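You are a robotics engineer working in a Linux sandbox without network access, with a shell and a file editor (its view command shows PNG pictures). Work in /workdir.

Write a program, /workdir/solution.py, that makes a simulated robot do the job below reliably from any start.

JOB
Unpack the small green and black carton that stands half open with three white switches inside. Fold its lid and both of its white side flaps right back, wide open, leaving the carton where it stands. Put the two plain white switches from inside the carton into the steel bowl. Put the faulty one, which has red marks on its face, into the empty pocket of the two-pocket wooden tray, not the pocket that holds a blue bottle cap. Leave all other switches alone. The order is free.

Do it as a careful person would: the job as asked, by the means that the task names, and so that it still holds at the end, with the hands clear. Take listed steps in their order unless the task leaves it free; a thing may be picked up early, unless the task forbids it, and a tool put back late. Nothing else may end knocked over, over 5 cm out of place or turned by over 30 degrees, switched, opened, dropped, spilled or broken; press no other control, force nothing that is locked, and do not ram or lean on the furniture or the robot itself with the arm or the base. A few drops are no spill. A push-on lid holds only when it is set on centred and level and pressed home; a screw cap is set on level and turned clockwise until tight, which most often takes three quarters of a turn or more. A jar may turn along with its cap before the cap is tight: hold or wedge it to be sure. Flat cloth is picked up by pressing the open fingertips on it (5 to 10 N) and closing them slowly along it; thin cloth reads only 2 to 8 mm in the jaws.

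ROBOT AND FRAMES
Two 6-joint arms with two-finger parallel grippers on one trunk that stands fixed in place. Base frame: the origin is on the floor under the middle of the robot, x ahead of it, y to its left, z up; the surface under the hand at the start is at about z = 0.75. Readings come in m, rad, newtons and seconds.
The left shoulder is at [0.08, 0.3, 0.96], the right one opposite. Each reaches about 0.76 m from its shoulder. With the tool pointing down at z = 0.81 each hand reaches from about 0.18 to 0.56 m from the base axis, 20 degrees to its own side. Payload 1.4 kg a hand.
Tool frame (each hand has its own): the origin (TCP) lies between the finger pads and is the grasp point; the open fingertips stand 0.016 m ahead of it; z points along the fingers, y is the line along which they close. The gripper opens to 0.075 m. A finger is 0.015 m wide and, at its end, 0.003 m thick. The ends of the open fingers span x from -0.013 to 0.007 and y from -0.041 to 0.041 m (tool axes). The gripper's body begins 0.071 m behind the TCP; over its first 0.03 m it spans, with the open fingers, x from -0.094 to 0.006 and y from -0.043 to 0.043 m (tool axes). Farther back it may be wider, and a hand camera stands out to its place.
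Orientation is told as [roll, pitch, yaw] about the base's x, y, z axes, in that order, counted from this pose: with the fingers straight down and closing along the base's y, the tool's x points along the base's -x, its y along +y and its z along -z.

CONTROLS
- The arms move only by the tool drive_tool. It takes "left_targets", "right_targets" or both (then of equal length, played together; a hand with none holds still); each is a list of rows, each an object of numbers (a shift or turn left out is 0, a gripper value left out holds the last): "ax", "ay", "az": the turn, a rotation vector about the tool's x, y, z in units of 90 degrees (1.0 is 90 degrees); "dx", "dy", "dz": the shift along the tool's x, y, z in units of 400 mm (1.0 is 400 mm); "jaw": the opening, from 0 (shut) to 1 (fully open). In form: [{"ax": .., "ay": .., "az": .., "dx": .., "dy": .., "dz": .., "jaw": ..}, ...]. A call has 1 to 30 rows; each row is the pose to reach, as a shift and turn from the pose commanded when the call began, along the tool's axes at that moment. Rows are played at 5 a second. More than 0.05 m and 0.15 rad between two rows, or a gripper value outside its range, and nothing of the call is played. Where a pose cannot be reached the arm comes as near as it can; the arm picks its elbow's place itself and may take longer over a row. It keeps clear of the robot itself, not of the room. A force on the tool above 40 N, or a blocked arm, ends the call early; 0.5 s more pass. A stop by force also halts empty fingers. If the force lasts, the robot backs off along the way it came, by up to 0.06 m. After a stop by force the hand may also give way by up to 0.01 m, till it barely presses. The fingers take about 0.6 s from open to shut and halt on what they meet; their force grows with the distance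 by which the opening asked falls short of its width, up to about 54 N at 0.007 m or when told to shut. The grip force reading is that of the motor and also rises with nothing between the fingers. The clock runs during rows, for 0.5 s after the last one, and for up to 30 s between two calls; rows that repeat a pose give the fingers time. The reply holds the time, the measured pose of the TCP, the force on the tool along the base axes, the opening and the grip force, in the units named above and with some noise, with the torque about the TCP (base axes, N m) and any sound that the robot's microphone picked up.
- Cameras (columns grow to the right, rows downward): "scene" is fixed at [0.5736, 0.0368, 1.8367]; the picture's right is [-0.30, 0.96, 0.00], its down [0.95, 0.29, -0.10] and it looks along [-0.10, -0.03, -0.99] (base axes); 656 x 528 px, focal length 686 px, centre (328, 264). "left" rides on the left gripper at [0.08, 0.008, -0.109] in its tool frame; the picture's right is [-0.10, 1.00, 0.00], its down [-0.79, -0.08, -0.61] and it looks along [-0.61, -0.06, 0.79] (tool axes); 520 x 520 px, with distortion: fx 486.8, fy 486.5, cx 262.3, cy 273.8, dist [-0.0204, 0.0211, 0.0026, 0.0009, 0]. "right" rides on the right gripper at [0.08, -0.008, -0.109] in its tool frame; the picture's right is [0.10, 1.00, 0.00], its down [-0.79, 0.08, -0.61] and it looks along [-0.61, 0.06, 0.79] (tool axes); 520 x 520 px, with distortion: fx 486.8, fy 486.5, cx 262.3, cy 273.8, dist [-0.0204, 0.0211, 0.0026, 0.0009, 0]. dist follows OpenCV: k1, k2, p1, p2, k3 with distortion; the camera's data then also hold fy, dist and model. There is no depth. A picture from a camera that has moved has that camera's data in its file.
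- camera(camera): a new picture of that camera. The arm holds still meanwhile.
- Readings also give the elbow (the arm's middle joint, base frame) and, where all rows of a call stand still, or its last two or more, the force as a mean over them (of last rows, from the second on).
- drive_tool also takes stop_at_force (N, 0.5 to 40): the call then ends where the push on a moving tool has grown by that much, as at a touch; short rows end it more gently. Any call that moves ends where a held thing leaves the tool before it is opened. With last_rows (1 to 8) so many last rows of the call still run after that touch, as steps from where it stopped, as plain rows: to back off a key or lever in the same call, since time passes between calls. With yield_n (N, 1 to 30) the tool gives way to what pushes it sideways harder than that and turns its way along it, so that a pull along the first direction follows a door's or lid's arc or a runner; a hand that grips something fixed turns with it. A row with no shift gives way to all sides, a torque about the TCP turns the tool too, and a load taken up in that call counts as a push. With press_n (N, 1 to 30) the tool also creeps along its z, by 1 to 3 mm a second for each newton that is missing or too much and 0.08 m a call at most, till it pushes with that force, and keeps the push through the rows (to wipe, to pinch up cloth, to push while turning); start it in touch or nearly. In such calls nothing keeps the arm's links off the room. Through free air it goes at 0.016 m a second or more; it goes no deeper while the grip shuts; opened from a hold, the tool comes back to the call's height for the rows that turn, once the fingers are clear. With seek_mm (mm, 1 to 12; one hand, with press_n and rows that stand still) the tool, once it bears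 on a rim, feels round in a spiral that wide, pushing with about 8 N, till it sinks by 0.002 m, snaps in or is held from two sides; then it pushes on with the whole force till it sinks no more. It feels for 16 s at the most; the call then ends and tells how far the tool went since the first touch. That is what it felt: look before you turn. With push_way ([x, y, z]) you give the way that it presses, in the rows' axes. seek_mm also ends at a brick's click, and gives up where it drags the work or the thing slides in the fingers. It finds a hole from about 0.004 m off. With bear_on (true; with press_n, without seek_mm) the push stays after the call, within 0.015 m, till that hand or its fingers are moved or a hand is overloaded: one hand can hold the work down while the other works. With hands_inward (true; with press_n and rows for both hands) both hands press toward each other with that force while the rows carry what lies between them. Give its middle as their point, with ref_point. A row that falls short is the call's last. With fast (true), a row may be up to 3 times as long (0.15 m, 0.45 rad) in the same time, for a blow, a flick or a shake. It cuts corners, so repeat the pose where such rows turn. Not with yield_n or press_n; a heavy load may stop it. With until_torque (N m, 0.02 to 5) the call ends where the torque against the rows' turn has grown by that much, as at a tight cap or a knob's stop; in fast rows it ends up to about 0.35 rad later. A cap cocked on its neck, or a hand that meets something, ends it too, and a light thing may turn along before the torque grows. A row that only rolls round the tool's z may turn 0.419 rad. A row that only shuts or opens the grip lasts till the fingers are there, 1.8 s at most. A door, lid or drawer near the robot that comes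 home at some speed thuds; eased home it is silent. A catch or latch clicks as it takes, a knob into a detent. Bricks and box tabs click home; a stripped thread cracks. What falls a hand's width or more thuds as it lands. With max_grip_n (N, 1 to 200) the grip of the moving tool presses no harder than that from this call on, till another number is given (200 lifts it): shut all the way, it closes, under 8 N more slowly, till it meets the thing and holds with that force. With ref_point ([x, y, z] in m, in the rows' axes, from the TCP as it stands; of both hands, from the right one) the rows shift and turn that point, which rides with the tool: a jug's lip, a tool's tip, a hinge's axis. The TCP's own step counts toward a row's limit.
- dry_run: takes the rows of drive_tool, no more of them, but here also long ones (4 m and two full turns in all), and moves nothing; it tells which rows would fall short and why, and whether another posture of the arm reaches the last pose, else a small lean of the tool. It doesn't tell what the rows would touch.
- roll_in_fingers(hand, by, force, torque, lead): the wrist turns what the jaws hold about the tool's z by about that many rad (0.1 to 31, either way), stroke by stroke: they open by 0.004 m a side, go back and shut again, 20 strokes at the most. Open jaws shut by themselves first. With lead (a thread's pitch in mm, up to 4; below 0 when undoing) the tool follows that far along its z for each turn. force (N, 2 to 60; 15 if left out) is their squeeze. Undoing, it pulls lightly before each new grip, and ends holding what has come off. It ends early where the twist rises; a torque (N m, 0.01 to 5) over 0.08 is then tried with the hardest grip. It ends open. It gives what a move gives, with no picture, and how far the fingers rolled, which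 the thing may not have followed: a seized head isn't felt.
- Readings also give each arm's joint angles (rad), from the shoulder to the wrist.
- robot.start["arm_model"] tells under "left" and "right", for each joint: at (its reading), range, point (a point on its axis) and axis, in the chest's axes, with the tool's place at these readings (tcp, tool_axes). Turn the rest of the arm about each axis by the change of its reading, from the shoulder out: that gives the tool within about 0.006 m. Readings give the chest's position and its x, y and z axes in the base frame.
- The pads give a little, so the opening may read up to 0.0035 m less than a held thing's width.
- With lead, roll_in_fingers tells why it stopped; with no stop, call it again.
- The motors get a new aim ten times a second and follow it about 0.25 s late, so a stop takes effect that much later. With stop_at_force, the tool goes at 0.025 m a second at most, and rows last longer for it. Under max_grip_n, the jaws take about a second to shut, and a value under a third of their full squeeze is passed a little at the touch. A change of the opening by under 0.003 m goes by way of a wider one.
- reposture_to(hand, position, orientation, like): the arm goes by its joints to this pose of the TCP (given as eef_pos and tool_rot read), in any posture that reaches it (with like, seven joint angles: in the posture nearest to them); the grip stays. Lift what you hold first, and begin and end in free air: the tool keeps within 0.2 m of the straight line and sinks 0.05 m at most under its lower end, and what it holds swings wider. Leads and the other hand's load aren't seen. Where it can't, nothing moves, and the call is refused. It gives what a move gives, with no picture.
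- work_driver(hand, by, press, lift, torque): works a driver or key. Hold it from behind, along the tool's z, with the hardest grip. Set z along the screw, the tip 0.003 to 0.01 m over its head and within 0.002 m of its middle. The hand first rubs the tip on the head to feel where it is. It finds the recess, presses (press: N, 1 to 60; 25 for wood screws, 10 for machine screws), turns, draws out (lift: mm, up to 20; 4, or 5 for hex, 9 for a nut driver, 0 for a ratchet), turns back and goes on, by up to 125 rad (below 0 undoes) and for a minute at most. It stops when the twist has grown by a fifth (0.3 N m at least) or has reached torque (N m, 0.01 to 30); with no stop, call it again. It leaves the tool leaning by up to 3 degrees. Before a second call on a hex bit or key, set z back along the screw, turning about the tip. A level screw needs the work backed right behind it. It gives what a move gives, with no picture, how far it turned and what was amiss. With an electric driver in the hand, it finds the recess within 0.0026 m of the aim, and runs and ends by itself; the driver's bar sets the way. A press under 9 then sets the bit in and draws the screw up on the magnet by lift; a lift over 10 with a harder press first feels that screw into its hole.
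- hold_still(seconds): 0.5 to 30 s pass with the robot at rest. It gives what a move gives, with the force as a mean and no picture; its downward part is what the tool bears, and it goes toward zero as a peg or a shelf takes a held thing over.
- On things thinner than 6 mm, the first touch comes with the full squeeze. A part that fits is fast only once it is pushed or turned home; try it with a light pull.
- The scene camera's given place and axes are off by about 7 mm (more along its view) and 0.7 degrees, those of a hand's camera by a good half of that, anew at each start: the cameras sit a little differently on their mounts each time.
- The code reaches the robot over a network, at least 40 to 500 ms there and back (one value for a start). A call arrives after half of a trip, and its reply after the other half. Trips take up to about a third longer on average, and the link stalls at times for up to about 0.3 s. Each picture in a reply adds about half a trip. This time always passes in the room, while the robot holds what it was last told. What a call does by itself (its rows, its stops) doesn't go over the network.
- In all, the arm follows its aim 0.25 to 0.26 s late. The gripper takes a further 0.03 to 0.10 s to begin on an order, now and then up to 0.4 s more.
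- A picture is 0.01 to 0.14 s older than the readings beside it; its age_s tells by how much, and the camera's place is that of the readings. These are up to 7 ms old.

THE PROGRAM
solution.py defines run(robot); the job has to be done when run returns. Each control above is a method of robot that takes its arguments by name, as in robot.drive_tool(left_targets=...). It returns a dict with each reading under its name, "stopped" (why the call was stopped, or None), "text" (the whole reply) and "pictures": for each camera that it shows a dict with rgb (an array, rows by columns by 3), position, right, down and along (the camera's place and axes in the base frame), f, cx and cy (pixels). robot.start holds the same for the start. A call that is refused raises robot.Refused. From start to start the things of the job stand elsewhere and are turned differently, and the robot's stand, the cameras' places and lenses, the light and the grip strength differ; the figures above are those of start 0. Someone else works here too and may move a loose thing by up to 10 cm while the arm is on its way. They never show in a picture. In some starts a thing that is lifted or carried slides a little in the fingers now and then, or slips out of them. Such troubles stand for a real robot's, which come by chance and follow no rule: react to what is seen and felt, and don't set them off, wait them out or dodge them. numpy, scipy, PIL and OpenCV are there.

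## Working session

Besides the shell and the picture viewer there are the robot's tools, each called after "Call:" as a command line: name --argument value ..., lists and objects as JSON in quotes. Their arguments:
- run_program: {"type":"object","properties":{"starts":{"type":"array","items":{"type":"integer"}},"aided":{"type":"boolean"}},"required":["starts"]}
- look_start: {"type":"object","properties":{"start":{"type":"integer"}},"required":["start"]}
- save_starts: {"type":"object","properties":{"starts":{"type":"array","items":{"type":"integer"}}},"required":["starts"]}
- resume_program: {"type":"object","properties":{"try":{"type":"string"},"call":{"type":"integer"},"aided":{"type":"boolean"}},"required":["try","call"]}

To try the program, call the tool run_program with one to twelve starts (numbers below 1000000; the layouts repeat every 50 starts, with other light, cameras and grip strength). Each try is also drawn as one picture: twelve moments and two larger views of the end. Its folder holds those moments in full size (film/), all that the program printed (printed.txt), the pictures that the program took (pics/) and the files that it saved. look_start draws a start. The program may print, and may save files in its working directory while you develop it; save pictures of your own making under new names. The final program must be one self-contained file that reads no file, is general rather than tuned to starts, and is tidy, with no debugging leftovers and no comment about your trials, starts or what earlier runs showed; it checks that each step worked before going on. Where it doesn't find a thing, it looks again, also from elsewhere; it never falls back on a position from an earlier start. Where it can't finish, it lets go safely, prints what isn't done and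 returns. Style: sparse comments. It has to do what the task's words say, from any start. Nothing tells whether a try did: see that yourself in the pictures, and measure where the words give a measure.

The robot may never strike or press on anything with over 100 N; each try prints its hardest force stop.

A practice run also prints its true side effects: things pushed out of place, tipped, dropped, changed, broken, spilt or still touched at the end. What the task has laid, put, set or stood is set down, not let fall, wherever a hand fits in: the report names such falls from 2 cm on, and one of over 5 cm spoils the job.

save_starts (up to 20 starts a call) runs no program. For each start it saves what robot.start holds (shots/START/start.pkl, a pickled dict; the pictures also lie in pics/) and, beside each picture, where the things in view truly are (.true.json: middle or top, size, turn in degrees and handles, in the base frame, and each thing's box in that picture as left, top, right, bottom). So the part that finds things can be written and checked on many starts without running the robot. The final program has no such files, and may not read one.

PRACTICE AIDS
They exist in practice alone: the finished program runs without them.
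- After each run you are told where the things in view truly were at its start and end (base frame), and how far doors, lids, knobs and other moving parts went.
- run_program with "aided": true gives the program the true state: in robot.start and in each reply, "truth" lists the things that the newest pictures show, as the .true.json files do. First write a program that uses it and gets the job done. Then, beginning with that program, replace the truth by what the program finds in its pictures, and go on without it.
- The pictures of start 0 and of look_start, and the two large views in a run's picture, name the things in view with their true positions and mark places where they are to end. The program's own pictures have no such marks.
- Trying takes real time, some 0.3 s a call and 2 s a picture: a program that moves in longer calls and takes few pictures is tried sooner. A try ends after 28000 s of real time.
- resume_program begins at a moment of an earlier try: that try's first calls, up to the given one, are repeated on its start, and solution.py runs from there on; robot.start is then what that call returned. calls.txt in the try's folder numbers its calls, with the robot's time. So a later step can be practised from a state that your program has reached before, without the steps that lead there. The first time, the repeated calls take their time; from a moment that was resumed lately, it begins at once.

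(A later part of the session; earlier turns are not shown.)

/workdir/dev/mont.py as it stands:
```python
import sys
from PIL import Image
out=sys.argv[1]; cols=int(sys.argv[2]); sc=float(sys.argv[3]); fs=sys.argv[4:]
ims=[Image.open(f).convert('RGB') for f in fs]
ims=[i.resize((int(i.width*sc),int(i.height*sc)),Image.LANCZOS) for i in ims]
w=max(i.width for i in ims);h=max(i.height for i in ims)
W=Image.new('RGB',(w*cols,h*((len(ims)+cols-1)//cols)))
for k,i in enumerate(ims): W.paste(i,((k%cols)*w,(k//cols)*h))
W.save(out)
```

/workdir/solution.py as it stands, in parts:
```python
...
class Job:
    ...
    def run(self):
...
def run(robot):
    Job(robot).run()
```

Call:
run_program --starts '[600,601,602,603,604,605,606,607,608,609,610,611]'

```text
start 600: the program ran to its end; ended at 347 s after 123 calls; force stops 0; side effects: none; picture: runs/041_start600/film.png
truly, at the start (base frame, m): small pale green carton lid middle [0.566, 0.015, 0.885], turned to 86.1 degrees (shut 0.0, open 170.0); small pale green carton left flap middle [0.517, 0.1, 0.842], turned to 64.9 degrees (shut 0.0, open 175.0); small pale green carton right flap middle [0.517, -0.07, 0.842], turned to 64.9 degrees (shut 0.0, open 175.0); red-crossed returned switch middle [0.51, 0.015, 0.76], turned 180.0 degrees; divided wooden tray near part top [0.514, -0.245, 0.755], turned -180.0 degrees; piano switch middle [0.51, 0.065, 0.76], turned 180.0 degrees; steel bowl middle [0.635, 0.283, 0.773], turned 0.0 degrees; piano switch middle [0.51, -0.035, 0.76], turned 180.0 degrees; plastic cup middle [0.39, 0.245, 0.788], turned -180.0 degrees; blue bottle cap middle [0.422, -0.245, 0.763], turned -180.0 degrees; divided wooden tray middle [0.47, -0.245, 0.777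], turned -180.0 degrees; kitchen scale middle [0.45, 0.475, 0.759], turned -180.0 degrees; yellow duster middle [0.575, -0.454, 0.757], its own corners [[0.681, -0.378, 0.751], [0.46, -0.36, 0.753], [0.469, -0.536, 0.751], [0.653, -0.554, 0.751]], 67% lying open; piano switch rocker middle [0.51, 0.065, 0.771], turned to 0.0 degrees (shut 0.0, open 10.0); kitchen scale tare button middle [0.395, 0.561, 0.769], slid to -0.0 (shut 0.0, open 0.002); piano switch rocker middle [0.51, -0.035, 0.771], turned to 0.0 degrees (shut 0.0, open 10.0)
truly, at the end (base frame, m): small pale green carton lid middle [0.641, 0.015, 0.829], turned to 170.0 degrees (shut 0.0, open 170.0); small pale green carton left flap middle [0.517, 0.146, 0.816], turned to 175.0 degrees (shut 0.0, open 175.0); small pale green carton right flap middle [0.517, -0.116, 0.816], turned to 175.0 degrees (shut 0.0, open 175.0); red-crossed returned switch middle [0.515, -0.245, 0.763], turned -174.0 degrees; divided wooden tray near part top [0.514, -0.245, 0.755], turned -180.0 degrees; piano switch middle [0.638, 0.303, 0.765], turned 171.0 degrees; steel bowl middle [0.635, 0.283, 0.773], turned 0.0 degrees; piano switch middle [0.631, 0.265, 0.765], turned 159.0 degrees; plastic cup middle [0.39, 0.245, 0.788], turned -180.0 degrees; kitchen scale tare button middle [0.395, 0.561, 0.769], slid to -0.0 (shut 0.0, open 0.002); kitchen scale middle [0.45, 0.475, 0.759], turned -180.0 degrees; blue bottle cap middle [0.422, -0.245, 0.763], turned -180.0 degrees; divided wooden tray middle [0.47, -0.245, 0.777], turned -180.0 degrees; piano switch rocker middle [0.515, -0.245, 0.774], turned to 0.0 degrees (shut 0.0, open 10.0); yellow duster middle [0.575, -0.454, 0.757], its own corners [[0.681, -0.378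, 0.751], [0.46, -0.36, 0.753], [0.469, -0.536, 0.751], [0.653, -0.554, 0.751]], 67% lying open; piano switch rocker middle [0.638, 0.303, 0.776], turned to 0.0 degrees (shut 0.0, open 10.0)
truly, parts that move: small pale green carton lid turns from 0 (shut) to 170 (open) degrees: 86.1 at the start, 86.1 to 170 on the way, 170 at the end; small pale green carton left flap turns from 0 (shut) to 175 (open) degrees: 64.9 at the start, 64.9 to 175 on the way, 175 at the end; small pale green carton right flap turns from 0 (shut) to 175 (open) degrees: 64.9 at the start, 64.9 to 175 on the way, 175 at the end; piano switch rocker turns from 0 (shut) to 10 (open) degrees: 0 at the start, 0 to 0 on the way, 0 at the end; kitchen scale tare button slides from 0 (shut) to 2 (open) mm: -0 at the start, -0 to -0 on the way, -0 at the end; piano switch rocker turns from 0 (shut) to 10 (open) degrees: 0 at the start, 0 to 0 on the way, 0 at the end; piano switch rocker turns from 0 (shut) to 10 (open) degrees: 0 at the start, 0 to 0 on the way, 0 at the end; piano switch rocker turns from 0 (shut) to 10 (open) degrees: 0 at the start, 0 to 0 on the way, 0 at the end
Done.

start 601: the program ran to its end; ended at 329 s after 125 calls; force stops 0; side effects: none; picture: runs/041_start601/film.png
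truly, at the start (base frame, m): small pale green carton lid middle [0.587, -0.07, 0.885], turned to 86.1 degrees (shut 0.0, open 170.0); small pale green carton left flap middle [0.538, 0.015, 0.842], turned to 64.9 degrees (shut 0.0, open 175.0); small pale green carton right flap middle [0.538, -0.155, 0.842], turned to 64.9 degrees (shut 0.0, open 175.0); red-crossed returned switch middle [0.531, -0.07, 0.76], turned 180.0 degrees; divided wooden tray near part top [0.535, -0.33, 0.755], turned -180.0 degrees; piano switch middle [0.531, -0.02, 0.76], turned 180.0 degrees; steel bowl middle [0.653, 0.239, 0.773], turned -112.0 degrees; piano switch middle [0.531, -0.12, 0.76], turned 180.0 degrees; blue bottle cap middle [0.443, -0.33, 0.763], turned -180.0 degrees; divided wooden tray middle [0.491, -0.33, 0.777], turned -180.0 degrees; kitchen scale middle [0.471, 0.39, 0.759], turned 180.0 degrees; plastic cup middle [0.411, 0.16, 0.788], turned -180.0 degrees; kitchen scale tare button middle [0.416, 0.476, 0.769], slid to -0.0 (shut 0.0, open 0.002); piano switch rocker middle [0.531, -0.12, 0.771], turned to 0.0 degrees (shut 0.0, open 10.0); piano switch rocker middle [0.531, -0.07, 0.771], turned to 0.0 degrees (shut 0.0, open 10.0); small pale green carton middle [0.531, -0.07, 0.782], turned -90.0 degrees
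truly, at the end (base frame, m): small pale green carton lid middle [0.661, -0.07, 0.832], turned to 167.7 degrees (shut 0.0, open 170.0); small pale green carton left flap middle [0.538, 0.061, 0.817], turned to 172.3 degrees (shut 0.0, open 175.0); small pale green carton right flap middle [0.538, -0.201, 0.816], turned to 175.0 degrees (shut 0.0, open 175.0); red-crossed returned switch middle [0.538, -0.329, 0.763], turned 178.0 degrees; divided wooden tray near part top [0.535, -0.33, 0.755], turned 180.0 degrees; piano switch middle [0.653, 0.26, 0.765], turned 178.0 degrees; steel bowl middle [0.653, 0.239, 0.773], turned -112.0 degrees; piano switch middle [0.65, 0.224, 0.765], turned -164.0 degrees; kitchen scale tare button middle [0.416, 0.476, 0.769], slid to -0.0 (shut 0.0, open 0.002); blue bottle cap middle [0.443, -0.33, 0.763], turned 180.0 degrees; kitchen scale middle [0.471, 0.39, 0.759], turned 180.0 degrees; divided wooden tray middle [0.491, -0.33, 0.777], turned 180.0 degrees; plastic cup middle [0.411, 0.16, 0.788], turned -180.0 degrees; piano switch rocker middle [0.538, -0.329, 0.774], turned to 0.0 degrees (shut 0.0, open 10.0); yellow duster middle [0.625, -0.504, 0.757], its own corners [[0.731, -0.428, 0.751], [0.51, -0.41, 0.753], [0.519, -0.586, 0.751], [0.703, -0.604, 0.751]], 67% lying open
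truly, parts that move: small pale green carton lid turns from 0 (shut) to 170 (open) degrees: 86.1 at the start, 86.1 to 167.7 on the way, 167.7 at the end; small pale green carton left flap turns from 0 (shut) to 175 (open) degrees: 64.9 at the start, 64.9 to 172.3 on the way, 172.3 at the end; small pale green carton right flap turns from 0 (shut) to 175 (open) degrees: 64.9 at the start, 64.9 to 175 on the way, 175 at the end; kitchen scale tare button slides from 0 (shut) to 2 (open) mm: -0 at the start, -0 to -0 on the way, -0 at the end; piano switch rocker turns from 0 (shut) to 10 (open) degrees: 0 at the start, 0 to 0 on the way, 0 at the end; piano switch rocker turns from 0 (shut) to 10 (open) degrees: 0 at the start, 0 to 0 on the way, -0 at the end; piano switch rocker turns from 0 (shut) to 10 (open) degrees: 0 at the start, 0 to 0 on the way, 0 at the end; piano switch rocker turns from 0 (shut) to 10 (open) degrees: 0 at the start, 0 to 0 on the way, 0 at the end
Done.

start 602: the program ran to its end; ended at 337 s after 124 calls; force stops 0; side effects: none; picture: runs/041_start602/film.png
truly, at the start (base frame, m): small pale green carton lid middle [0.607, -0.02, 0.885], turned to 86.1 degrees (shut 0.0, open 170.0); small pale green carton left flap middle [0.558, 0.065, 0.842], turned to 64.9 degrees (shut 0.0, open 175.0); small pale green carton right flap middle [0.558, -0.105, 0.842], turned to 64.9 degrees (shut 0.0, open 175.0); red-crossed returned switch middle [0.551, -0.02, 0.76], turned 180.0 degrees; divided wooden tray near part top [0.555, -0.28, 0.755], turned -180.0 degrees; piano switch middle [0.551, 0.03, 0.76], turned 180.0 degrees; steel bowl middle [0.585, 0.181, 0.773], turned -23.0 degrees; piano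 switch middle [0.551, -0.07, 0.76], turned 180.0 degrees; blue bottle cap middle [0.463, -0.28, 0.763], turned -180.0 degrees; plastic cup middle [0.431, 0.21, 0.788], turned -180.0 degrees; divided wooden tray middle [0.511, -0.28, 0.777], turned -180.0 degrees; kitchen scale middle [0.491, 0.44, 0.759], turned 180.0 degrees; piano switch rocker middle [0.551, -0.07, 0.771], turned to 0.0 degrees (shut 0.0, open 10.0); piano switch rocker middle [0.551, 0.03, 0.771], turned to 0.0 degrees (shut 0.0, open 10.0); yellow duster middle [0.675, -0.454, 0.757], its own corners [[0.781, -0.378, 0.751], [0.56, -0.36, 0.753], [0.569, -0.536, 0.751], [0.753, -0.554, 0.751]], 67% lying open; piano switch rocker middle [0.551, -0.02, 0.771], turned to 0.0 degrees (shut 0.0, open 10.0)
truly, at the end (base frame, m): small pale green carton lid middle [0.682, -0.02, 0.831], turned to 168.8 degrees (shut 0.0, open 170.0); small pale green carton left flap middle [0.558, 0.111, 0.817], turned to 172.4 degrees (shut 0.0, open 175.0); small pale green carton right flap middle [0.558, -0.151, 0.816], turned to 175.0 degrees (shut 0.0, open 175.0); red-crossed returned switch middle [0.558, -0.282, 0.763], turned -179.0 degrees; divided wooden tray near part top [0.555, -0.28, 0.755], turned -180.0 degrees; piano switch middle [0.602, 0.19, 0.765], turned 109.0 degrees; steel bowl middle [0.585, 0.181, 0.773], turned -23.0 degrees; piano switch middle [0.567, 0.177, 0.765], turned 122.0 degrees; blue bottle cap middle [0.463, -0.28, 0.763], turned 180.0 degrees; kitchen scale middle [0.491, 0.44, 0.759], turned 180.0 degrees; plastic cup middle [0.431, 0.21, 0.788], turned -180.0 degrees; divided wooden tray middle [0.511, -0.28, 0.777], turned -180.0 degrees; piano switch rocker middle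 [0.558, -0.282, 0.774], turned to 0.0 degrees (shut 0.0, open 10.0); piano switch rocker middle [0.567, 0.177, 0.776], turned to 0.0 degrees (shut 0.0, open 10.0)
truly, parts that move: small pale green carton lid turns from 0 (shut) to 170 (open) degrees: 86.1 at the start, 86.1 to 168.8 on the way, 168.8 at the end; small pale green carton left flap turns from 0 (shut) to 175 (open) degrees: 64.9 at the start, 64.9 to 172.4 on the way, 172.4 at the end; small pale green carton right flap turns from 0 (shut) to 175 (open) degrees: 64.9 at the start, 64.9 to 175 on the way, 175 at the end; piano switch rocker turns from 0 (shut) to 10 (open) degrees: 0 at the start, 0 to 0 on the way, 0 at the end; piano switch rocker turns from 0 (shut) to 10 (open) degrees: 0 at the start, 0 to 0 on the way, 0 at the end; piano switch rocker turns from 0 (shut) to 10 (open) degrees: 0 at the start, 0 to 0 on the way, -0 at the end; piano switch rocker turns from 0 (shut) to 10 (open) degrees: 0 at the start, 0 to 0 on the way, 0 at the end; piano switch rocker turns from 0 (shut) to 10 (open) degrees: -0 at the start, -0 to -0 on the way, -0 at the end
Done.

start 603: the program ran to its end; ended at 424 s after 150 calls; force stops 0; side effects: none; picture: runs/041_start603/film.png
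truly, at the start (base frame, m): small pale green carton lid middle [0.683, -0.07, 0.885], turned to 86.1 degrees (shut 0.0, open 170.0); small pale green carton left flap middle [0.634, 0.015, 0.842], turned to 64.9 degrees (shut 0.0, open 175.0); small pale green carton right flap middle [0.634, -0.155, 0.842], turned to 64.9 degrees (shut 0.0, open 175.0); red-crossed returned switch middle [0.627, -0.07, 0.76], turned 180.0 degrees; divided wooden tray near part top [0.631, -0.33, 0.755], turned -180.0 degrees; piano switch middle [0.627, -0.02, 0.76], turned 180.0 degrees; steel bowl middle [0.66, 0.174, 0.773], turned 94.0 degrees; piano switch middle [0.627, -0.12, 0.76], turned 180.0 degrees; blue bottle cap middle [0.539, -0.33, 0.763], turned -180.0 degrees; plastic cup middle [0.507, 0.16, 0.788], turned -180.0 degrees; divided wooden tray middle [0.587, -0.33, 0.777], turned -180.0 degrees; kitchen scale middle [0.567, 0.39, 0.759], turned 180.0 degrees; kitchen scale tare button middle [0.512, 0.476, 0.769], slid to -0.0 (shut 0.0, open 0.002); piano switch rocker middle [0.627, -0.12, 0.771], turned to 0.0 degrees (shut 0.0, open 10.0); yellow duster middle [0.625, -0.504, 0.757], its own corners [[0.731, -0.428, 0.751], [0.51, -0.41, 0.753], [0.519, -0.586, 0.751], [0.703, -0.604, 0.751]], 67% lying open; small pale green carton middle [0.627, -0.07, 0.782], turned -90.0 degrees
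truly, at the end (base frame, m): small pale green carton lid middle [0.757, -0.069, 0.831], turned to 168.5 degrees (shut 0.0, open 170.0); small pale green carton left flap middle [0.633, 0.062, 0.816], turned to 175.0 degrees (shut 0.0, open 175.0); small pale green carton right flap middle [0.634, -0.201, 0.816], turned to 175.0 degrees (shut 0.0, open 175.0); red-crossed returned switch middle [0.634, -0.331, 0.763], turned 178.0 degrees; divided wooden tray near part top [0.631, -0.33, 0.755], turned -180.0 degrees; piano switch middle [0.662, 0.192, 0.765], turned 164.0 degrees; steel bowl middle [0.66, 0.174, 0.773], turned 94.0 degrees; piano switch middle [0.654, 0.156, 0.765], turned 155.0 degrees; kitchen scale tare button middle [0.512, 0.476, 0.769], slid to -0.0 (shut 0.0, open 0.002); blue bottle cap middle [0.539, -0.33, 0.763], turned 180.0 degrees; kitchen scale middle [0.567, 0.39, 0.759], turned 180.0 degrees; divided wooden tray middle [0.587, -0.33, 0.777], turned -180.0 degrees; plastic cup middle [0.507, 0.16, 0.788], turned -180.0 degrees; piano switch rocker middle [0.634, -0.331, 0.774], turned to 0.0 degrees (shut 0.0, open 10.0); yellow duster middle [0.625, -0.504, 0.757], its own corners [[0.731, -0.428, 0.751], [0.51, -0.41, 0.753], [0.519, -0.586, 0.751], [0.703, -0.604, 0.751]], 67% lying open
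truly, parts that move: small pale green carton lid turns from 0 (shut) to 170 (open) degrees: 86.1 at the start, 86.1 to 168.5 on the way, 168.5 at the end; small pale green carton left flap turns from 0 (shut) to 175 (open) degrees: 64.9 at the start, 64.9 to 175 on the way, 175 at the end; small pale green carton right flap turns from 0 (shut) to 175 (open) degrees: 64.9 at the start, 64.9 to 175 on the way, 175 at the end; kitchen scale tare button slides from 0 (shut) to 2 (open) mm: -0 at the start, -0 to -0 on the way, -0 at the end; piano switch rocker turns from 0 (shut) to 10 (open) degrees: 0 at the start, 0 to 0 on the way, 0 at the end; piano switch rocker turns from 0 (shut) to 10 (open) degrees: 0 at the start, 0 to 0 on the way, 0 at the end; piano switch rocker turns from 0 (shut) to 10 (open) degrees: 0 at the start, 0 to 0 on the way, -0 at the end; piano switch rocker turns from 0 (shut) to 10 (open) degrees: 0 at the start, 0 to 0 on the way, 0 at the end
Done.

start 604: the program ran to its end; ended at 311 s after 123 calls; force stops 0; side effects: none; picture: runs/041_start604/film.png
truly, at the start (base frame, m): small pale green carton lid middle [0.598, -0.02, 0.885], turned to 86.1 degrees (shut 0.0, open 170.0); small pale green carton left flap middle [0.549, 0.065, 0.842], turned to 64.9 degrees (shut 0.0, open 175.0); small pale green carton right flap middle [0.549, -0.105, 0.842], turned to 64.9 degrees (shut 0.0, open 175.0); red-crossed returned switch middle [0.542, -0.02, 0.76], turned 180.0 degrees; divided wooden tray near part top [0.546, -0.28, 0.755], turned -180.0 degrees; piano switch middle [0.542, 0.03, 0.76], turned 180.0 degrees; steel bowl middle [0.656, 0.276, 0.773], turned -14.0 degrees; piano switch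 middle [0.542, -0.07, 0.76], turned 180.0 degrees; blue bottle cap middle [0.454, -0.28, 0.763], turned -180.0 degrees; plastic cup middle [0.422, 0.21, 0.788], turned -180.0 degrees; divided wooden tray middle [0.502, -0.28, 0.777], turned -180.0 degrees; kitchen scale middle [0.482, 0.44, 0.759], turned 180.0 degrees; kitchen scale tare button middle [0.427, 0.526, 0.769], slid to -0.0 (shut 0.0, open 0.002); yellow duster middle [0.575, -0.454, 0.757], its own corners [[0.681, -0.378, 0.751], [0.46, -0.36, 0.753], [0.469, -0.536, 0.751], [0.653, -0.554, 0.751]], 67% lying open; piano switch rocker middle [0.542, -0.07, 0.771], turned to 0.0 degrees (shut 0.0, open 10.0); piano switch rocker middle [0.542, 0.03, 0.771], turned to 0.0 degrees (shut 0.0, open 10.0)
truly, at the end (base frame, m): small pale green carton lid middle [0.673, -0.02, 0.829], turned to 170.0 degrees (shut 0.0, open 170.0); small pale green carton left flap middle [0.549, 0.111, 0.817], turned to 172.2 degrees (shut 0.0, open 175.0); small pale green carton right flap middle [0.549, -0.151, 0.816], turned to 175.0 degrees (shut 0.0, open 175.0); red-crossed returned switch middle [0.548, -0.282, 0.763], turned -179.0 degrees; divided wooden tray near part top [0.546, -0.28, 0.755], turned -180.0 degrees; piano switch middle [0.654, 0.294, 0.765], turned 173.0 degrees; steel bowl middle [0.656, 0.276, 0.773], turned -14.0 degrees; piano switch middle [0.656, 0.258, 0.765], turned -177.0 degrees; kitchen scale tare button middle [0.427, 0.526, 0.769], slid to -0.0 (shut 0.0, open 0.002); kitchen scale middle [0.482, 0.44, 0.759], turned 180.0 degrees; blue bottle cap middle [0.454, -0.28, 0.763], turned 180.0 degrees; plastic cup middle [0.422, 0.21, 0.788], turned -180.0 degrees; divided wooden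 tray middle [0.502, -0.28, 0.777], turned -180.0 degrees; piano switch rocker middle [0.548, -0.282, 0.774], turned to 0.0 degrees (shut 0.0, open 10.0); yellow duster middle [0.575, -0.454, 0.757], its own corners [[0.681, -0.378, 0.751], [0.46, -0.36, 0.753], [0.469, -0.536, 0.751], [0.653, -0.554, 0.751]], 67% lying open
truly, parts that move: small pale green carton lid turns from 0 (shut) to 170 (open) degrees: 86.1 at the start, 86.1 to 170 on the way, 170 at the end; small pale green carton left flap turns from 0 (shut) to 175 (open) degrees: 64.9 at the start, 64.9 to 172.2 on the way, 172.2 at the end; small pale green carton right flap turns from 0 (shut) to 175 (open) degrees: 64.9 at the start, 64.9 to 175 on the way, 175 at the end; kitchen scale tare button slides from 0 (shut) to 2 (open) mm: -0 at the start, -0 to -0 on the way, -0 at the end; piano switch rocker turns from 0 (shut) to 10 (open) degrees: 0 at the start, 0 to 0 on the way, 0 at the end; piano switch rocker turns from 0 (shut) to 10 (open) degrees: 0 at the start, 0 to 0 on the way, 0 at the end; piano switch rocker turns from 0 (shut) to 10 (open) degrees: 0 at the start, 0 to 0 on the way, 0 at the end; amber battery catch turns from 0 (shut) to 12 (open) degrees: -0 at the start, -0 to -0 on the way, -0 at the end
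Done.

start 605: the program ran to its end; ended at 326 s after 125 calls; force stops 0; side effects: none; picture: runs/041_start605/film.png
truly, at the start (base frame, m): small pale green carton lid middle [0.612, -0.02, 0.885], turned to 86.1 degrees (shut 0.0, open 170.0); small pale green carton left flap middle [0.563, 0.065, 0.842], turned to 64.9 degrees (shut 0.0, open 175.0); small pale green carton right flap middle [0.563, -0.105, 0.842], turned to 64.9 degrees (shut 0.0, open 175.0); red-crossed returned switch middle [0.556, -0.02, 0.76], turned 180.0 degrees; divided wooden tray near part top [0.56, -0.28, 0.755], turned -180.0 degrees; piano switch middle [0.556, 0.03, 0.76], turned 180.0 degrees; steel bowl middle [0.623, 0.178, 0.773], turned -116.0 degrees; piano switch middle [0.556, -0.07, 0.76], turned 180.0 degrees; blue bottle cap middle [0.468, -0.28, 0.763], turned -180.0 degrees; plastic cup middle [0.436, 0.21, 0.788], turned -180.0 degrees; divided wooden tray middle [0.516, -0.28, 0.777], turned -180.0 degrees; kitchen scale middle [0.496, 0.44, 0.759], turned 180.0 degrees; kitchen scale tare button middle [0.441, 0.526, 0.769], slid to -0.0 (shut 0.0, open 0.002); piano switch rocker middle [0.556, -0.07, 0.771], turned to 0.0 degrees (shut 0.0, open 10.0); piano switch rocker middle [0.556, 0.03, 0.771], turned to 0.0 degrees (shut 0.0, open 10.0); piano switch rocker middle [0.556, -0.02, 0.771], turned to 0.0 degrees (shut 0.0, open 10.0)
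truly, at the end (base frame, m): small pale green carton lid middle [0.686, -0.02, 0.831], turned to 168.3 degrees (shut 0.0, open 170.0); small pale green carton left flap middle [0.563, 0.111, 0.816], turned to 175.0 degrees (shut 0.0, open 175.0); small pale green carton right flap middle [0.563, -0.151, 0.816], turned to 174.9 degrees (shut 0.0, open 175.0); red-crossed returned switch middle [0.562, -0.28, 0.763], turned -176.0 degrees; divided wooden tray near part top [0.56, -0.28, 0.755], turned 180.0 degrees; piano switch middle [0.638, 0.188, 0.765], turned 123.0 degrees; steel bowl middle [0.621, 0.178, 0.773], turned -117.0 degrees; piano switch middle [0.608, 0.174, 0.767], turned 153.0 degrees; kitchen scale tare button middle [0.441, 0.526, 0.769], slid to -0.0 (shut 0.0, open 0.002); blue bottle cap middle [0.468, -0.28, 0.763], turned 180.0 degrees; kitchen scale middle [0.496, 0.44, 0.759], turned 180.0 degrees; plastic cup middle [0.436, 0.21, 0.788], turned -180.0 degrees; divided wooden tray middle [0.516, -0.28, 0.777], turned 180.0 degrees; piano switch rocker middle [0.562, -0.28, 0.774], turned to 0.0 degrees (shut 0.0, open 10.0)
truly, parts that move: small pale green carton lid turns from 0 (shut) to 170 (open) degrees: 86.1 at the start, 86.1 to 168.3 on the way, 168.3 at the end; small pale green carton left flap turns from 0 (shut) to 175 (open) degrees: 64.9 at the start, 64.9 to 175 on the way, 175 at the end; small pale green carton right flap turns from 0 (shut) to 175 (open) degrees: 64.9 at the start, 64.9 to 174.9 on the way, 174.9 at the end; kitchen scale tare button slides from 0 (shut) to 2 (open) mm: -0 at the start, -0 to -0 on the way, -0 at the end; piano switch rocker turns from 0 (shut) to 10 (open) degrees: 0 at the start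, 0 to 0 on the way, 0 at the end; piano switch rocker turns from 0 (shut) to 10 (open) degrees: 0 at the start, 0 to 0 on the way, 0 at the end; piano switch rocker turns from 0 (shut) to 10 (open) degrees: 0 at the start, 0 to 0 on the way, 0 at the end; piano switch rocker turns from 0 (shut) to 10 (open) degrees: -0 at the start, -0 to -0 on the way, -0 at the end
Done.

start 606: the program ran to its end; ended at 382 s after 127 calls; force stops 0; side effects: none; picture: runs/041_start606/film.png
truly, at the start (base frame, m): small pale green carton lid middle [0.667, 0.03, 0.885], turned to 86.1 degrees (shut 0.0, open 170.0); small pale green carton left flap middle [0.618, 0.115, 0.842], turned to 64.9 degrees (shut 0.0, open 175.0); small pale green carton right flap middle [0.618, -0.055, 0.842], turned to 64.9 degrees (shut 0.0, open 175.0); red-crossed returned switch middle [0.611, 0.03, 0.76], turned 180.0 degrees; divided wooden tray near part top [0.615, -0.23, 0.755], turned -180.0 degrees; piano switch middle [0.611, 0.08, 0.76], turned 180.0 degrees; steel bowl middle [0.753, 0.241, 0.773], turned -166.0 degrees; piano switch middle [0.611, -0.02, 0.76], turned 180.0 degrees; plastic cup middle [0.491, 0.26, 0.788], turned -180.0 degrees; blue bottle cap middle [0.523, -0.23, 0.763], turned -180.0 degrees; divided wooden tray middle [0.571, -0.23, 0.777], turned -180.0 degrees; kitchen scale middle [0.551, 0.49, 0.759], turned 180.0 degrees; yellow duster middle [0.625, -0.404, 0.757], its own corners [[0.731, -0.328, 0.751], [0.51, -0.31, 0.753], [0.519, -0.486, 0.751], [0.703, -0.504, 0.751]], 67% lying open; piano switch rocker middle [0.611, 0.08, 0.771], turned to 0.0 degrees (shut 0.0, open 10.0); piano switch rocker middle [0.611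, 0.03, 0.771], turned to 0.0 degrees (shut 0.0, open 10.0); small pale green carton middle [0.611, 0.03, 0.782], turned -90.0 degrees
truly, at the end (base frame, m): small pale green carton lid middle [0.742, 0.03, 0.829], turned to 170.0 degrees (shut 0.0, open 170.0); small pale green carton left flap middle [0.618, 0.161, 0.816], turned to 175.0 degrees (shut 0.0, open 175.0); small pale green carton right flap middle [0.618, -0.102, 0.816], turned to 175.0 degrees (shut 0.0, open 175.0); red-crossed returned switch middle [0.618, -0.229, 0.763], turned 180.0 degrees; divided wooden tray near part top [0.615, -0.23, 0.755], turned 180.0 degrees; piano switch middle [0.757, 0.259, 0.765], turned -178.0 degrees; steel bowl middle [0.753, 0.241, 0.773], turned -166.0 degrees; piano switch middle [0.749, 0.226, 0.765], turned 174.0 degrees; plastic cup middle [0.491, 0.26, 0.788], turned -180.0 degrees; kitchen scale middle [0.551, 0.49, 0.759], turned 180.0 degrees; blue bottle cap middle [0.523, -0.23, 0.763], turned 180.0 degrees; divided wooden tray middle [0.571, -0.23, 0.777], turned 180.0 degrees; yellow duster middle [0.625, -0.404, 0.757], its own corners [[0.731, -0.328, 0.751], [0.51, -0.31, 0.753], [0.519, -0.486, 0.751], [0.703, -0.504, 0.751]], 67% lying open; piano switch rocker middle [0.618, -0.229, 0.774], turned to 0.0 degrees (shut 0.0, open 10.0)
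truly, parts that move: small pale green carton lid turns from 0 (shut) to 170 (open) degrees: 86.1 at the start, 86.1 to 170 on the way, 170 at the end; small pale green carton left flap turns from 0 (shut) to 175 (open) degrees: 64.9 at the start, 64.9 to 175 on the way, 175 at the end; small pale green carton right flap turns from 0 (shut) to 175 (open) degrees: 64.9 at the start, 64.9 to 175 on the way, 175 at the end; piano switch rocker turns from 0 (shut) to 10 (open) degrees: 0 at the start, 0 to 0 on the way, 0 at the end; piano switch rocker turns from 0 (shut) to 10 (open) degrees: 0 at the start, 0 to 0 on the way, 0 at the end; piano switch rocker turns from 0 (shut) to 10 (open) degrees: 0 at the start, 0 to 0 on the way, 0 at the end; piano switch rocker turns from 0 (shut) to 10 (open) degrees: 0 at the start, 0 to 0 on the way, 0 at the end; amber battery catch turns from 0 (shut) to 12 (open) degrees: -0 at the start, -0 to -0 on the way, -0 at the end
Done.

start 607: the program ran to its end; ended at 336 s after 124 calls; force stops 0; side effects: none; picture: runs/041_start607/film.png
truly, at the start (base frame, m): small pale green carton lid middle [0.613, -0.02, 0.885], turned to 86.1 degrees (shut 0.0, open 170.0); small pale green carton left flap middle [0.564, 0.065, 0.842], turned to 64.9 degrees (shut 0.0, open 175.0); small pale green carton right flap middle [0.564, -0.105, 0.842], turned to 64.9 degrees (shut 0.0, open 175.0); red-crossed returned switch middle [0.557, -0.02, 0.76], turned 180.0 degrees; divided wooden tray near part top [0.561, -0.28, 0.755], turned -180.0 degrees; piano switch middle [0.557, 0.03, 0.76], turned 180.0 degrees; steel bowl middle [0.636, 0.215, 0.773], turned -61.0 degrees; piano switch middle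 [0.557, -0.07, 0.76], turned 180.0 degrees; blue bottle cap middle [0.469, -0.28, 0.763], turned -180.0 degrees; plastic cup middle [0.437, 0.21, 0.788], turned -180.0 degrees; divided wooden tray middle [0.517, -0.28, 0.777], turned -180.0 degrees; kitchen scale middle [0.497, 0.44, 0.759], turned 180.0 degrees; kitchen scale tare button middle [0.442, 0.526, 0.769], slid to -0.0 (shut 0.0, open 0.002); yellow duster middle [0.575, -0.454, 0.757], its own corners [[0.681, -0.378, 0.751], [0.46, -0.36, 0.753], [0.469, -0.536, 0.751], [0.653, -0.554, 0.751]], 67% lying open; piano switch rocker middle [0.557, -0.07, 0.771], turned to 0.0 degrees (shut 0.0, open 10.0); piano switch rocker middle [0.557, 0.03, 0.771], turned to 0.0 degrees (shut 0.0, open 10.0)
truly, at the end (base frame, m): small pale green carton lid middle [0.688, -0.02, 0.83], turned to 169.2 degrees (shut 0.0, open 170.0); small pale green carton left flap middle [0.564, 0.111, 0.818], turned to 171.4 degrees (shut 0.0, open 175.0); small pale green carton right flap middle [0.564, -0.151, 0.816], turned to 175.0 degrees (shut 0.0, open 175.0); red-crossed returned switch middle [0.563, -0.281, 0.763], turned -177.0 degrees; divided wooden tray near part top [0.561, -0.28, 0.755], turned -180.0 degrees; piano switch middle [0.644, 0.233, 0.765], turned 165.0 degrees; steel bowl middle [0.636, 0.215, 0.773], turned -61.0 degrees; piano switch middle [0.625, 0.204, 0.767], turned 145.0 degrees; kitchen scale tare button middle [0.442, 0.526, 0.769], slid to -0.0 (shut 0.0, open 0.002); blue bottle cap middle [0.469, -0.28, 0.763], turned -180.0 degrees; kitchen scale middle [0.497, 0.44, 0.759], turned 180.0 degrees; plastic cup middle [0.437, 0.21, 0.788], turned -180.0 degrees; divided wooden tray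 middle [0.517, -0.28, 0.777], turned -180.0 degrees; piano switch rocker middle [0.563, -0.281, 0.774], turned to 0.0 degrees (shut 0.0, open 10.0); yellow duster middle [0.575, -0.454, 0.757], its own corners [[0.681, -0.378, 0.751], [0.46, -0.36, 0.753], [0.469, -0.536, 0.751], [0.653, -0.554, 0.751]], 67% lying open
truly, parts that move: small pale green carton lid turns from 0 (shut) to 170 (open) degrees: 86.1 at the start, 86.1 to 169.2 on the way, 169.2 at the end; small pale green carton left flap turns from 0 (shut) to 175 (open) degrees: 64.9 at the start, 64.9 to 171.4 on the way, 171.4 at the end; small pale green carton right flap turns from 0 (shut) to 175 (open) degrees: 64.9 at the start, 64.9 to 175 on the way, 175 at the end; kitchen scale tare button slides from 0 (shut) to 2 (open) mm: -0 at the start, -0 to -0 on the way, -0 at the end; piano switch rocker turns from 0 (shut) to 10 (open) degrees: 0 at the start, 0 to 0 on the way, 0 at the end; piano switch rocker turns from 0 (shut) to 10 (open) degrees: 0 at the start, 0 to 0 on the way, 0 at the end; piano switch rocker turns from 0 (shut) to 10 (open) degrees: 0 at the start, 0 to 0 on the way, 0 at the end; piano switch rocker turns from 0 (shut) to 10 (open) degrees: 0 at the start, 0 to 0 on the way, 0 at the end
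Done.

start 608: the program ran to its end; ended at 364 s after 128 calls; force stops 0; side effects: none; picture: runs/041_start608/film.png
truly, at the start (base frame, m): small pale green carton lid middle [0.683, -0.02, 0.885], turned to 86.1 degrees (shut 0.0, open 170.0); small pale green carton left flap middle [0.634, 0.065, 0.842], turned to 64.9 degrees (shut 0.0, open 175.0); small pale green carton right flap middle [0.634, -0.105, 0.842], turned to 64.9 degrees (shut 0.0, open 175.0); red-crossed returned switch middle [0.627, -0.02, 0.76], turned 180.0 degrees; divided wooden tray near part top [0.631, -0.28, 0.755], turned -180.0 degrees; piano switch middle [0.627, 0.03, 0.76], turned 180.0 degrees; steel bowl middle [0.779, 0.209, 0.773], turned 59.0 degrees; piano switch middle [0.627, -0.07, 0.76], turned 180.0 degrees; plastic cup middle [0.507, 0.21, 0.788], turned -180.0 degrees; blue bottle cap middle [0.539, -0.28, 0.763], turned -180.0 degrees; divided wooden tray middle [0.587, -0.28, 0.777], turned -180.0 degrees; kitchen scale middle [0.567, 0.44, 0.759], turned 180.0 degrees; kitchen scale tare button middle [0.512, 0.526, 0.769], slid to -0.0 (shut 0.0, open 0.002); yellow duster middle [0.625, -0.454, 0.757], its own corners [[0.731, -0.378, 0.751], [0.51, -0.36, 0.753], [0.519, -0.536, 0.751], [0.703, -0.554, 0.751]], 67% lying open; small pale green carton middle [0.627, -0.02, 0.782], turned -90.0 degrees; red insulating tape middle [0.765, -0.316, 0.759], turned -180.0 degrees
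truly, at the end (base frame, m): small pale green carton lid middle [0.758, -0.02, 0.829], turned to 170.0 degrees (shut 0.0, open 170.0); small pale green carton left flap middle [0.635, 0.112, 0.816], turned to 175.0 degrees (shut 0.0, open 175.0); small pale green carton right flap middle [0.633, -0.151, 0.816], turned to 174.6 degrees (shut 0.0, open 175.0); red-crossed returned switch middle [0.634, -0.281, 0.763], turned -178.0 degrees; divided wooden tray near part top [0.631, -0.28, 0.755], turned 180.0 degrees; piano switch middle [0.779, 0.224, 0.765], turned 177.0 degrees; steel bowl middle [0.779, 0.209, 0.773], turned 60.0 degrees; piano switch middle [0.775, 0.2, 0.767], turned 177.0 degrees; kitchen scale tare button middle [0.512, 0.526, 0.769], slid to -0.0 (shut 0.0, open 0.002); plastic cup middle [0.507, 0.21, 0.788], turned -180.0 degrees; blue bottle cap middle [0.539, -0.28, 0.763], turned 180.0 degrees; kitchen scale middle [0.567, 0.44, 0.759], turned 180.0 degrees; divided wooden tray middle [0.587, -0.28, 0.777], turned 180.0 degrees; yellow duster middle [0.625, -0.454, 0.757], its own corners [[0.731, -0.378, 0.751], [0.51, -0.36, 0.753], [0.519, -0.536, 0.751], [0.703, -0.554, 0.751]], 67% lying open; piano switch rocker middle [0.634, -0.281, 0.774], turned to 0.0 degrees (shut 0.0, open 10.0)
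truly, parts that move: small pale green carton lid turns from 0 (shut) to 170 (open) degrees: 86.1 at the start, 86.1 to 170 on the way, 170 at the end; small pale green carton left flap turns from 0 (shut) to 175 (open) degrees: 64.9 at the start, 64.9 to 175 on the way, 175 at the end; small pale green carton right flap turns from 0 (shut) to 175 (open) degrees: 64.9 at the start, 64.9 to 174.6 on the way, 174.6 at the end; kitchen scale tare button slides from 0 (shut) to 2 (open) mm: -0 at the start, -0 to -0 on the way, -0 at the end; piano switch rocker turns from 0 (shut) to 10 (open) degrees: 0 at the start, 0 to 0 on the way, 0 at the end; piano switch rocker turns from 0 (shut) to 10 (open) degrees: 0 at the start, 0 to 0 on the way, 0 at the end; piano switch rocker turns from 0 (shut) to 10 (open) degrees: 0 at the start, 0 to 0 on the way, 0 at the end; amber battery catch turns from 0 (shut) to 12 (open) degrees: -0 at the start, -0 to -0 on the way, -0 at the end
Done.

start 609: the program ran to its end; ended at 334 s after 123 calls; force stops 0; side effects: none; picture: runs/041_start609/film.png
truly, at the start (base frame, m): small pale green carton lid middle [0.621, -0.02, 0.885], turned to 86.1 degrees (shut 0.0, open 170.0); small pale green carton left flap middle [0.572, 0.065, 0.842], turned to 64.9 degrees (shut 0.0, open 175.0); small pale green carton right flap middle [0.572, -0.105, 0.842], turned to 64.9 degrees (shut 0.0, open 175.0); red-crossed returned switch middle [0.565, -0.02, 0.76], turned 180.0 degrees; divided wooden tray near part top [0.569, -0.28, 0.755], turned -180.0 degrees; piano switch middle [0.565, 0.03, 0.76], turned 180.0 degrees; steel bowl middle [0.66, 0.163, 0.773], turned -88.0 degrees; piano switch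 middle [0.565, -0.07, 0.76], turned 180.0 degrees; blue bottle cap middle [0.477, -0.28, 0.763], turned -180.0 degrees; plastic cup middle [0.445, 0.21, 0.788], turned -180.0 degrees; divided wooden tray middle [0.525, -0.28, 0.777], turned -180.0 degrees; kitchen scale middle [0.505, 0.44, 0.759], turned 180.0 degrees; yellow duster middle [0.575, -0.454, 0.757], its own corners [[0.681, -0.378, 0.751], [0.46, -0.36, 0.753], [0.469, -0.536, 0.751], [0.653, -0.554, 0.751]], 67% lying open; piano switch rocker middle [0.565, -0.07, 0.771], turned to 0.0 degrees (shut 0.0, open 10.0); piano switch rocker middle [0.565, 0.03, 0.771], turned to 0.0 degrees (shut 0.0, open 10.0); red insulating tape middle [0.715, -0.316, 0.759], turned -180.0 degrees
truly, at the end (base frame, m): small pale green carton lid middle [0.696, -0.02, 0.829], turned to 169.8 degrees (shut 0.0, open 170.0); small pale green carton left flap middle [0.572, 0.111, 0.816], turned to 174.7 degrees (shut 0.0, open 175.0); small pale green carton right flap middle [0.572, -0.151, 0.816], turned to 175.0 degrees (shut 0.0, open 175.0); red-crossed returned switch middle [0.57, -0.278, 0.763], turned -179.0 degrees; divided wooden tray near part top [0.569, -0.28, 0.755], turned -180.0 degrees; piano switch middle [0.667, 0.144, 0.765], turned -164.0 degrees; steel bowl middle [0.66, 0.163, 0.773], turned -88.0 degrees; piano switch middle [0.658, 0.173, 0.767], turned -175.0 degrees; blue bottle cap middle [0.477, -0.28, 0.763], turned -180.0 degrees; plastic cup middle [0.445, 0.21, 0.788], turned -180.0 degrees; kitchen scale middle [0.505, 0.44, 0.759], turned 180.0 degrees; divided wooden tray middle [0.525, -0.28, 0.777], turned -180.0 degrees; yellow duster middle [0.575, -0.454, 0.757], its own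 corners [[0.681, -0.378, 0.751], [0.46, -0.36, 0.753], [0.469, -0.536, 0.751], [0.653, -0.554, 0.751]], 67% lying open; piano switch rocker middle [0.57, -0.278, 0.774], turned to 0.0 degrees (shut 0.0, open 10.0)
truly, parts that move: small pale green carton lid turns from 0 (shut) to 170 (open) degrees: 86.1 at the start, 86.1 to 169.8 on the way, 169.8 at the end; small pale green carton left flap turns from 0 (shut) to 175 (open) degrees: 64.9 at the start, 64.9 to 174.7 on the way, 174.7 at the end; small pale green carton right flap turns from 0 (shut) to 175 (open) degrees: 64.9 at the start, 64.9 to 175 on the way, 175 at the end; piano switch rocker turns from 0 (shut) to 10 (open) degrees: 0 at the start, 0 to 0 on the way, 0 at the end; piano switch rocker turns from 0 (shut) to 10 (open) degrees: 0 at the start, 0 to 0 on the way, 0 at the end; piano switch rocker turns from 0 (shut) to 10 (open) degrees: 0 at the start, 0 to 0 on the way, 0 at the end; piano switch rocker turns from 0 (shut) to 10 (open) degrees: 0 at the start, 0 to 0 on the way, 0 at the end; piano switch rocker turns from 0 (shut) to 10 (open) degrees: 0 at the start, 0 to 0 on the way, 0 at the end
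Done.

start 610: the program ran to its end; ended at 318 s after 124 calls; force stops 0; side effects: none; picture: runs/041_start610/film.png
truly, at the start (base frame, m): small pale green carton lid middle [0.6, -0.07, 0.885], turned to 86.1 degrees (shut 0.0, open 170.0); small pale green carton left flap middle [0.551, 0.015, 0.842], turned to 64.9 degrees (shut 0.0, open 175.0); small pale green carton right flap middle [0.551, -0.155, 0.842], turned to 64.9 degrees (shut 0.0, open 175.0); red-crossed returned switch middle [0.544, -0.07, 0.76], turned 180.0 degrees; divided wooden tray near part top [0.548, -0.33, 0.755], turned -180.0 degrees; piano switch middle [0.544, -0.02, 0.76], turned 180.0 degrees; steel bowl middle [0.666, 0.164, 0.773], turned -47.0 degrees; piano switch middle [0.544, -0.12, 0.76], turned 180.0 degrees; blue bottle cap middle [0.456, -0.33, 0.763], turned -180.0 degrees; divided wooden tray middle [0.504, -0.33, 0.777], turned -180.0 degrees; kitchen scale middle [0.484, 0.39, 0.759], turned 180.0 degrees; plastic cup middle [0.424, 0.16, 0.788], turned -180.0 degrees; kitchen scale tare button middle [0.429, 0.476, 0.769], slid to -0.0 (shut 0.0, open 0.002); piano switch rocker middle [0.544, -0.12, 0.771], turned to 0.0 degrees (shut 0.0, open 10.0); piano switch rocker middle [0.544, -0.07, 0.771], turned to 0.0 degrees (shut 0.0, open 10.0); small pale green carton middle [0.544, -0.07, 0.782], turned -90.0 degrees
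truly, at the end (base frame, m): small pale green carton lid middle [0.675, -0.07, 0.829], turned to 170.0 degrees (shut 0.0, open 170.0); small pale green carton left flap middle [0.551, 0.061, 0.816], turned to 174.5 degrees (shut 0.0, open 175.0); small pale green carton right flap middle [0.551, -0.201, 0.816], turned to 175.0 degrees (shut 0.0, open 175.0); red-crossed returned switch middle [0.55, -0.331, 0.763], turned 174.0 degrees; divided wooden tray near part top [0.548, -0.33, 0.755], turned 180.0 degrees; piano switch middle [0.666, 0.182, 0.765], turned 162.0 degrees; steel bowl middle [0.666, 0.164, 0.773], turned -48.0 degrees; piano switch middle [0.663, 0.144, 0.765], turned 179.0 degrees; kitchen scale tare button middle [0.429, 0.476, 0.769], slid to -0.0 (shut 0.0, open 0.002); blue bottle cap middle [0.456, -0.33, 0.763], turned 180.0 degrees; kitchen scale middle [0.484, 0.39, 0.759], turned 180.0 degrees; divided wooden tray middle [0.504, -0.33, 0.777], turned 180.0 degrees; plastic cup middle [0.424, 0.16, 0.788], turned -180.0 degrees; piano switch rocker middle [0.55, -0.331, 0.774], turned to 0.0 degrees (shut 0.0, open 10.0); yellow duster middle [0.575, -0.504, 0.757], its own corners [[0.681, -0.428, 0.751], [0.46, -0.41, 0.753], [0.469, -0.586, 0.751], [0.653, -0.604, 0.751]], 67% lying open
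truly, parts that move: small pale green carton lid turns from 0 (shut) to 170 (open) degrees: 86.1 at the start, 86.1 to 170 on the way, 170 at the end; small pale green carton left flap turns from 0 (shut) to 175 (open) degrees: 64.9 at the start, 64.9 to 174.5 on the way, 174.5 at the end; small pale green carton right flap turns from 0 (shut) to 175 (open) degrees: 64.9 at the start, 64.9 to 175 on the way, 175 at the end; kitchen scale tare button slides from 0 (shut) to 2 (open) mm: -0 at the start, -0 to -0 on the way, -0 at the end; piano switch rocker turns from 0 (shut) to 10 (open) degrees: 0 at the start, 0 to 0 on the way, 0 at the end; piano switch rocker turns from 0 (shut) to 10 (open) degrees: 0 at the start, 0 to 0 on the way, 0 at the end; piano switch rocker turns from 0 (shut) to 10 (open) degrees: 0 at the start, 0 to 0 on the way, 0 at the end; piano switch rocker turns from 0 (shut) to 10 (open) degrees: -0 at the start, -0 to -0 on the way, -0 at the end
Done.

start 611: the program ran to its end; ended at 340 s after 125 calls; force stops 0; side effects: none; picture: runs/041_start611/film.png
truly, at the start (base frame, m): small pale green carton lid middle [0.564, 0.03, 0.885], turned to 86.1 degrees (shut 0.0, open 170.0); small pale green carton left flap middle [0.515, 0.115, 0.842], turned to 64.9 degrees (shut 0.0, open 175.0); small pale green carton right flap middle [0.515, -0.055, 0.842], turned to 64.9 degrees (shut 0.0, open 175.0); red-crossed returned switch middle [0.508, 0.03, 0.76], turned 180.0 degrees; divided wooden tray near part top [0.512, -0.23, 0.755], turned -180.0 degrees; piano switch middle [0.508, 0.08, 0.76], turned 180.0 degrees; steel bowl middle [0.539, 0.248, 0.773], turned 78.0 degrees; piano switch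 middle [0.508, -0.02, 0.76], turned 180.0 degrees; plastic cup middle [0.388, 0.26, 0.788], turned -180.0 degrees; blue bottle cap middle [0.42, -0.23, 0.763], turned -180.0 degrees; divided wooden tray middle [0.468, -0.23, 0.777], turned -180.0 degrees; kitchen scale middle [0.448, 0.49, 0.759], turned 180.0 degrees; piano switch rocker middle [0.508, 0.08, 0.771], turned to 0.0 degrees (shut 0.0, open 10.0); yellow duster middle [0.625, -0.404, 0.757], its own corners [[0.731, -0.328, 0.751], [0.51, -0.31, 0.753], [0.519, -0.486, 0.751], [0.703, -0.504, 0.751]], 67% lying open; kitchen scale tare button middle [0.393, 0.576, 0.769], slid to -0.0 (shut 0.0, open 0.002); piano switch rocker middle [0.508, 0.03, 0.771], turned to 0.0 degrees (shut 0.0, open 10.0)
truly, at the end (base frame, m): small pale green carton lid middle [0.639, 0.03, 0.829], turned to 170.0 degrees (shut 0.0, open 170.0); small pale green carton left flap middle [0.516, 0.162, 0.816], turned to 175.0 degrees (shut 0.0, open 175.0); small pale green carton right flap middle [0.515, -0.101, 0.816], turned to 174.1 degrees (shut 0.0, open 175.0); red-crossed returned switch middle [0.512, -0.229, 0.763], turned -172.0 degrees; divided wooden tray near part top [0.512, -0.23, 0.755], turned 180.0 degrees; piano switch middle [0.548, 0.266, 0.765], turned 153.0 degrees; steel bowl middle [0.539, 0.248, 0.773], turned 78.0 degrees; piano switch middle [0.528, 0.233, 0.765], turned 157.0 degrees; plastic cup middle [0.388, 0.26, 0.788], turned -180.0 degrees; kitchen scale middle [0.448, 0.49, 0.759], turned 180.0 degrees; kitchen scale tare button middle [0.393, 0.576, 0.769], slid to -0.0 (shut 0.0, open 0.002); blue bottle cap middle [0.42, -0.23, 0.763], turned 180.0 degrees; divided wooden tray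 middle [0.468, -0.23, 0.777], turned 180.0 degrees; piano switch rocker middle [0.512, -0.229, 0.774], turned to 0.0 degrees (shut 0.0, open 10.0); piano switch rocker middle [0.528, 0.233, 0.776], turned to 0.0 degrees (shut 0.0, open 10.0); piano switch rocker middle [0.548, 0.266, 0.776], turned to 0.0 degrees (shut 0.0, open 10.0)
truly, parts that move: small pale green carton lid turns from 0 (shut) to 170 (open) degrees: 86.1 at the start, 86.1 to 170 on the way, 170 at the end; small pale green carton left flap turns from 0 (shut) to 175 (open) degrees: 64.9 at the start, 64.9 to 175 on the way, 175 at the end; small pale green carton right flap turns from 0 (shut) to 175 (open) degrees: 64.9 at the start, 64.9 to 174.1 on the way, 174.1 at the end; piano switch rocker turns from 0 (shut) to 10 (open) degrees: 0 at the start, 0 to 0 on the way, 0 at the end; kitchen scale tare button slides from 0 (shut) to 2 (open) mm: -0 at the start, -0 to -0 on the way, -0 at the end; piano switch rocker turns from 0 (shut) to 10 (open) degrees: 0 at the start, 0 to 0 on the way, 0 at the end; piano switch rocker turns from 0 (shut) to 10 (open) degrees: 0 at the start, 0 to 0 on the way, 0 at the end; piano switch rocker turns from 0 (shut) to 10 (open) degrees: -0 at the start, -0 to -0 on the way, -0 at the end
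Done.
```

```bash
cd /workdir; python - <<'E'
import glob,subprocess
fs=[sorted(glob.glob(f'/workdir/runs/041_start{s}/pics/*_scene.png'))[-1] for s in range(600,612)]
subprocess.run(['python','dev/mont.py','view/ends.png','4','0.72',*fs])
E
md5sum solution.py runs/041_start611/solution.py; cat runs/041_start6*/printed.txt | sort | uniq -c
```

```text
8908450175f4e3559dd985b4b0f46aad  solution.py
8908450175f4e3559dd985b4b0f46aad  runs/041_start611/solution.py
     12 Done.
```

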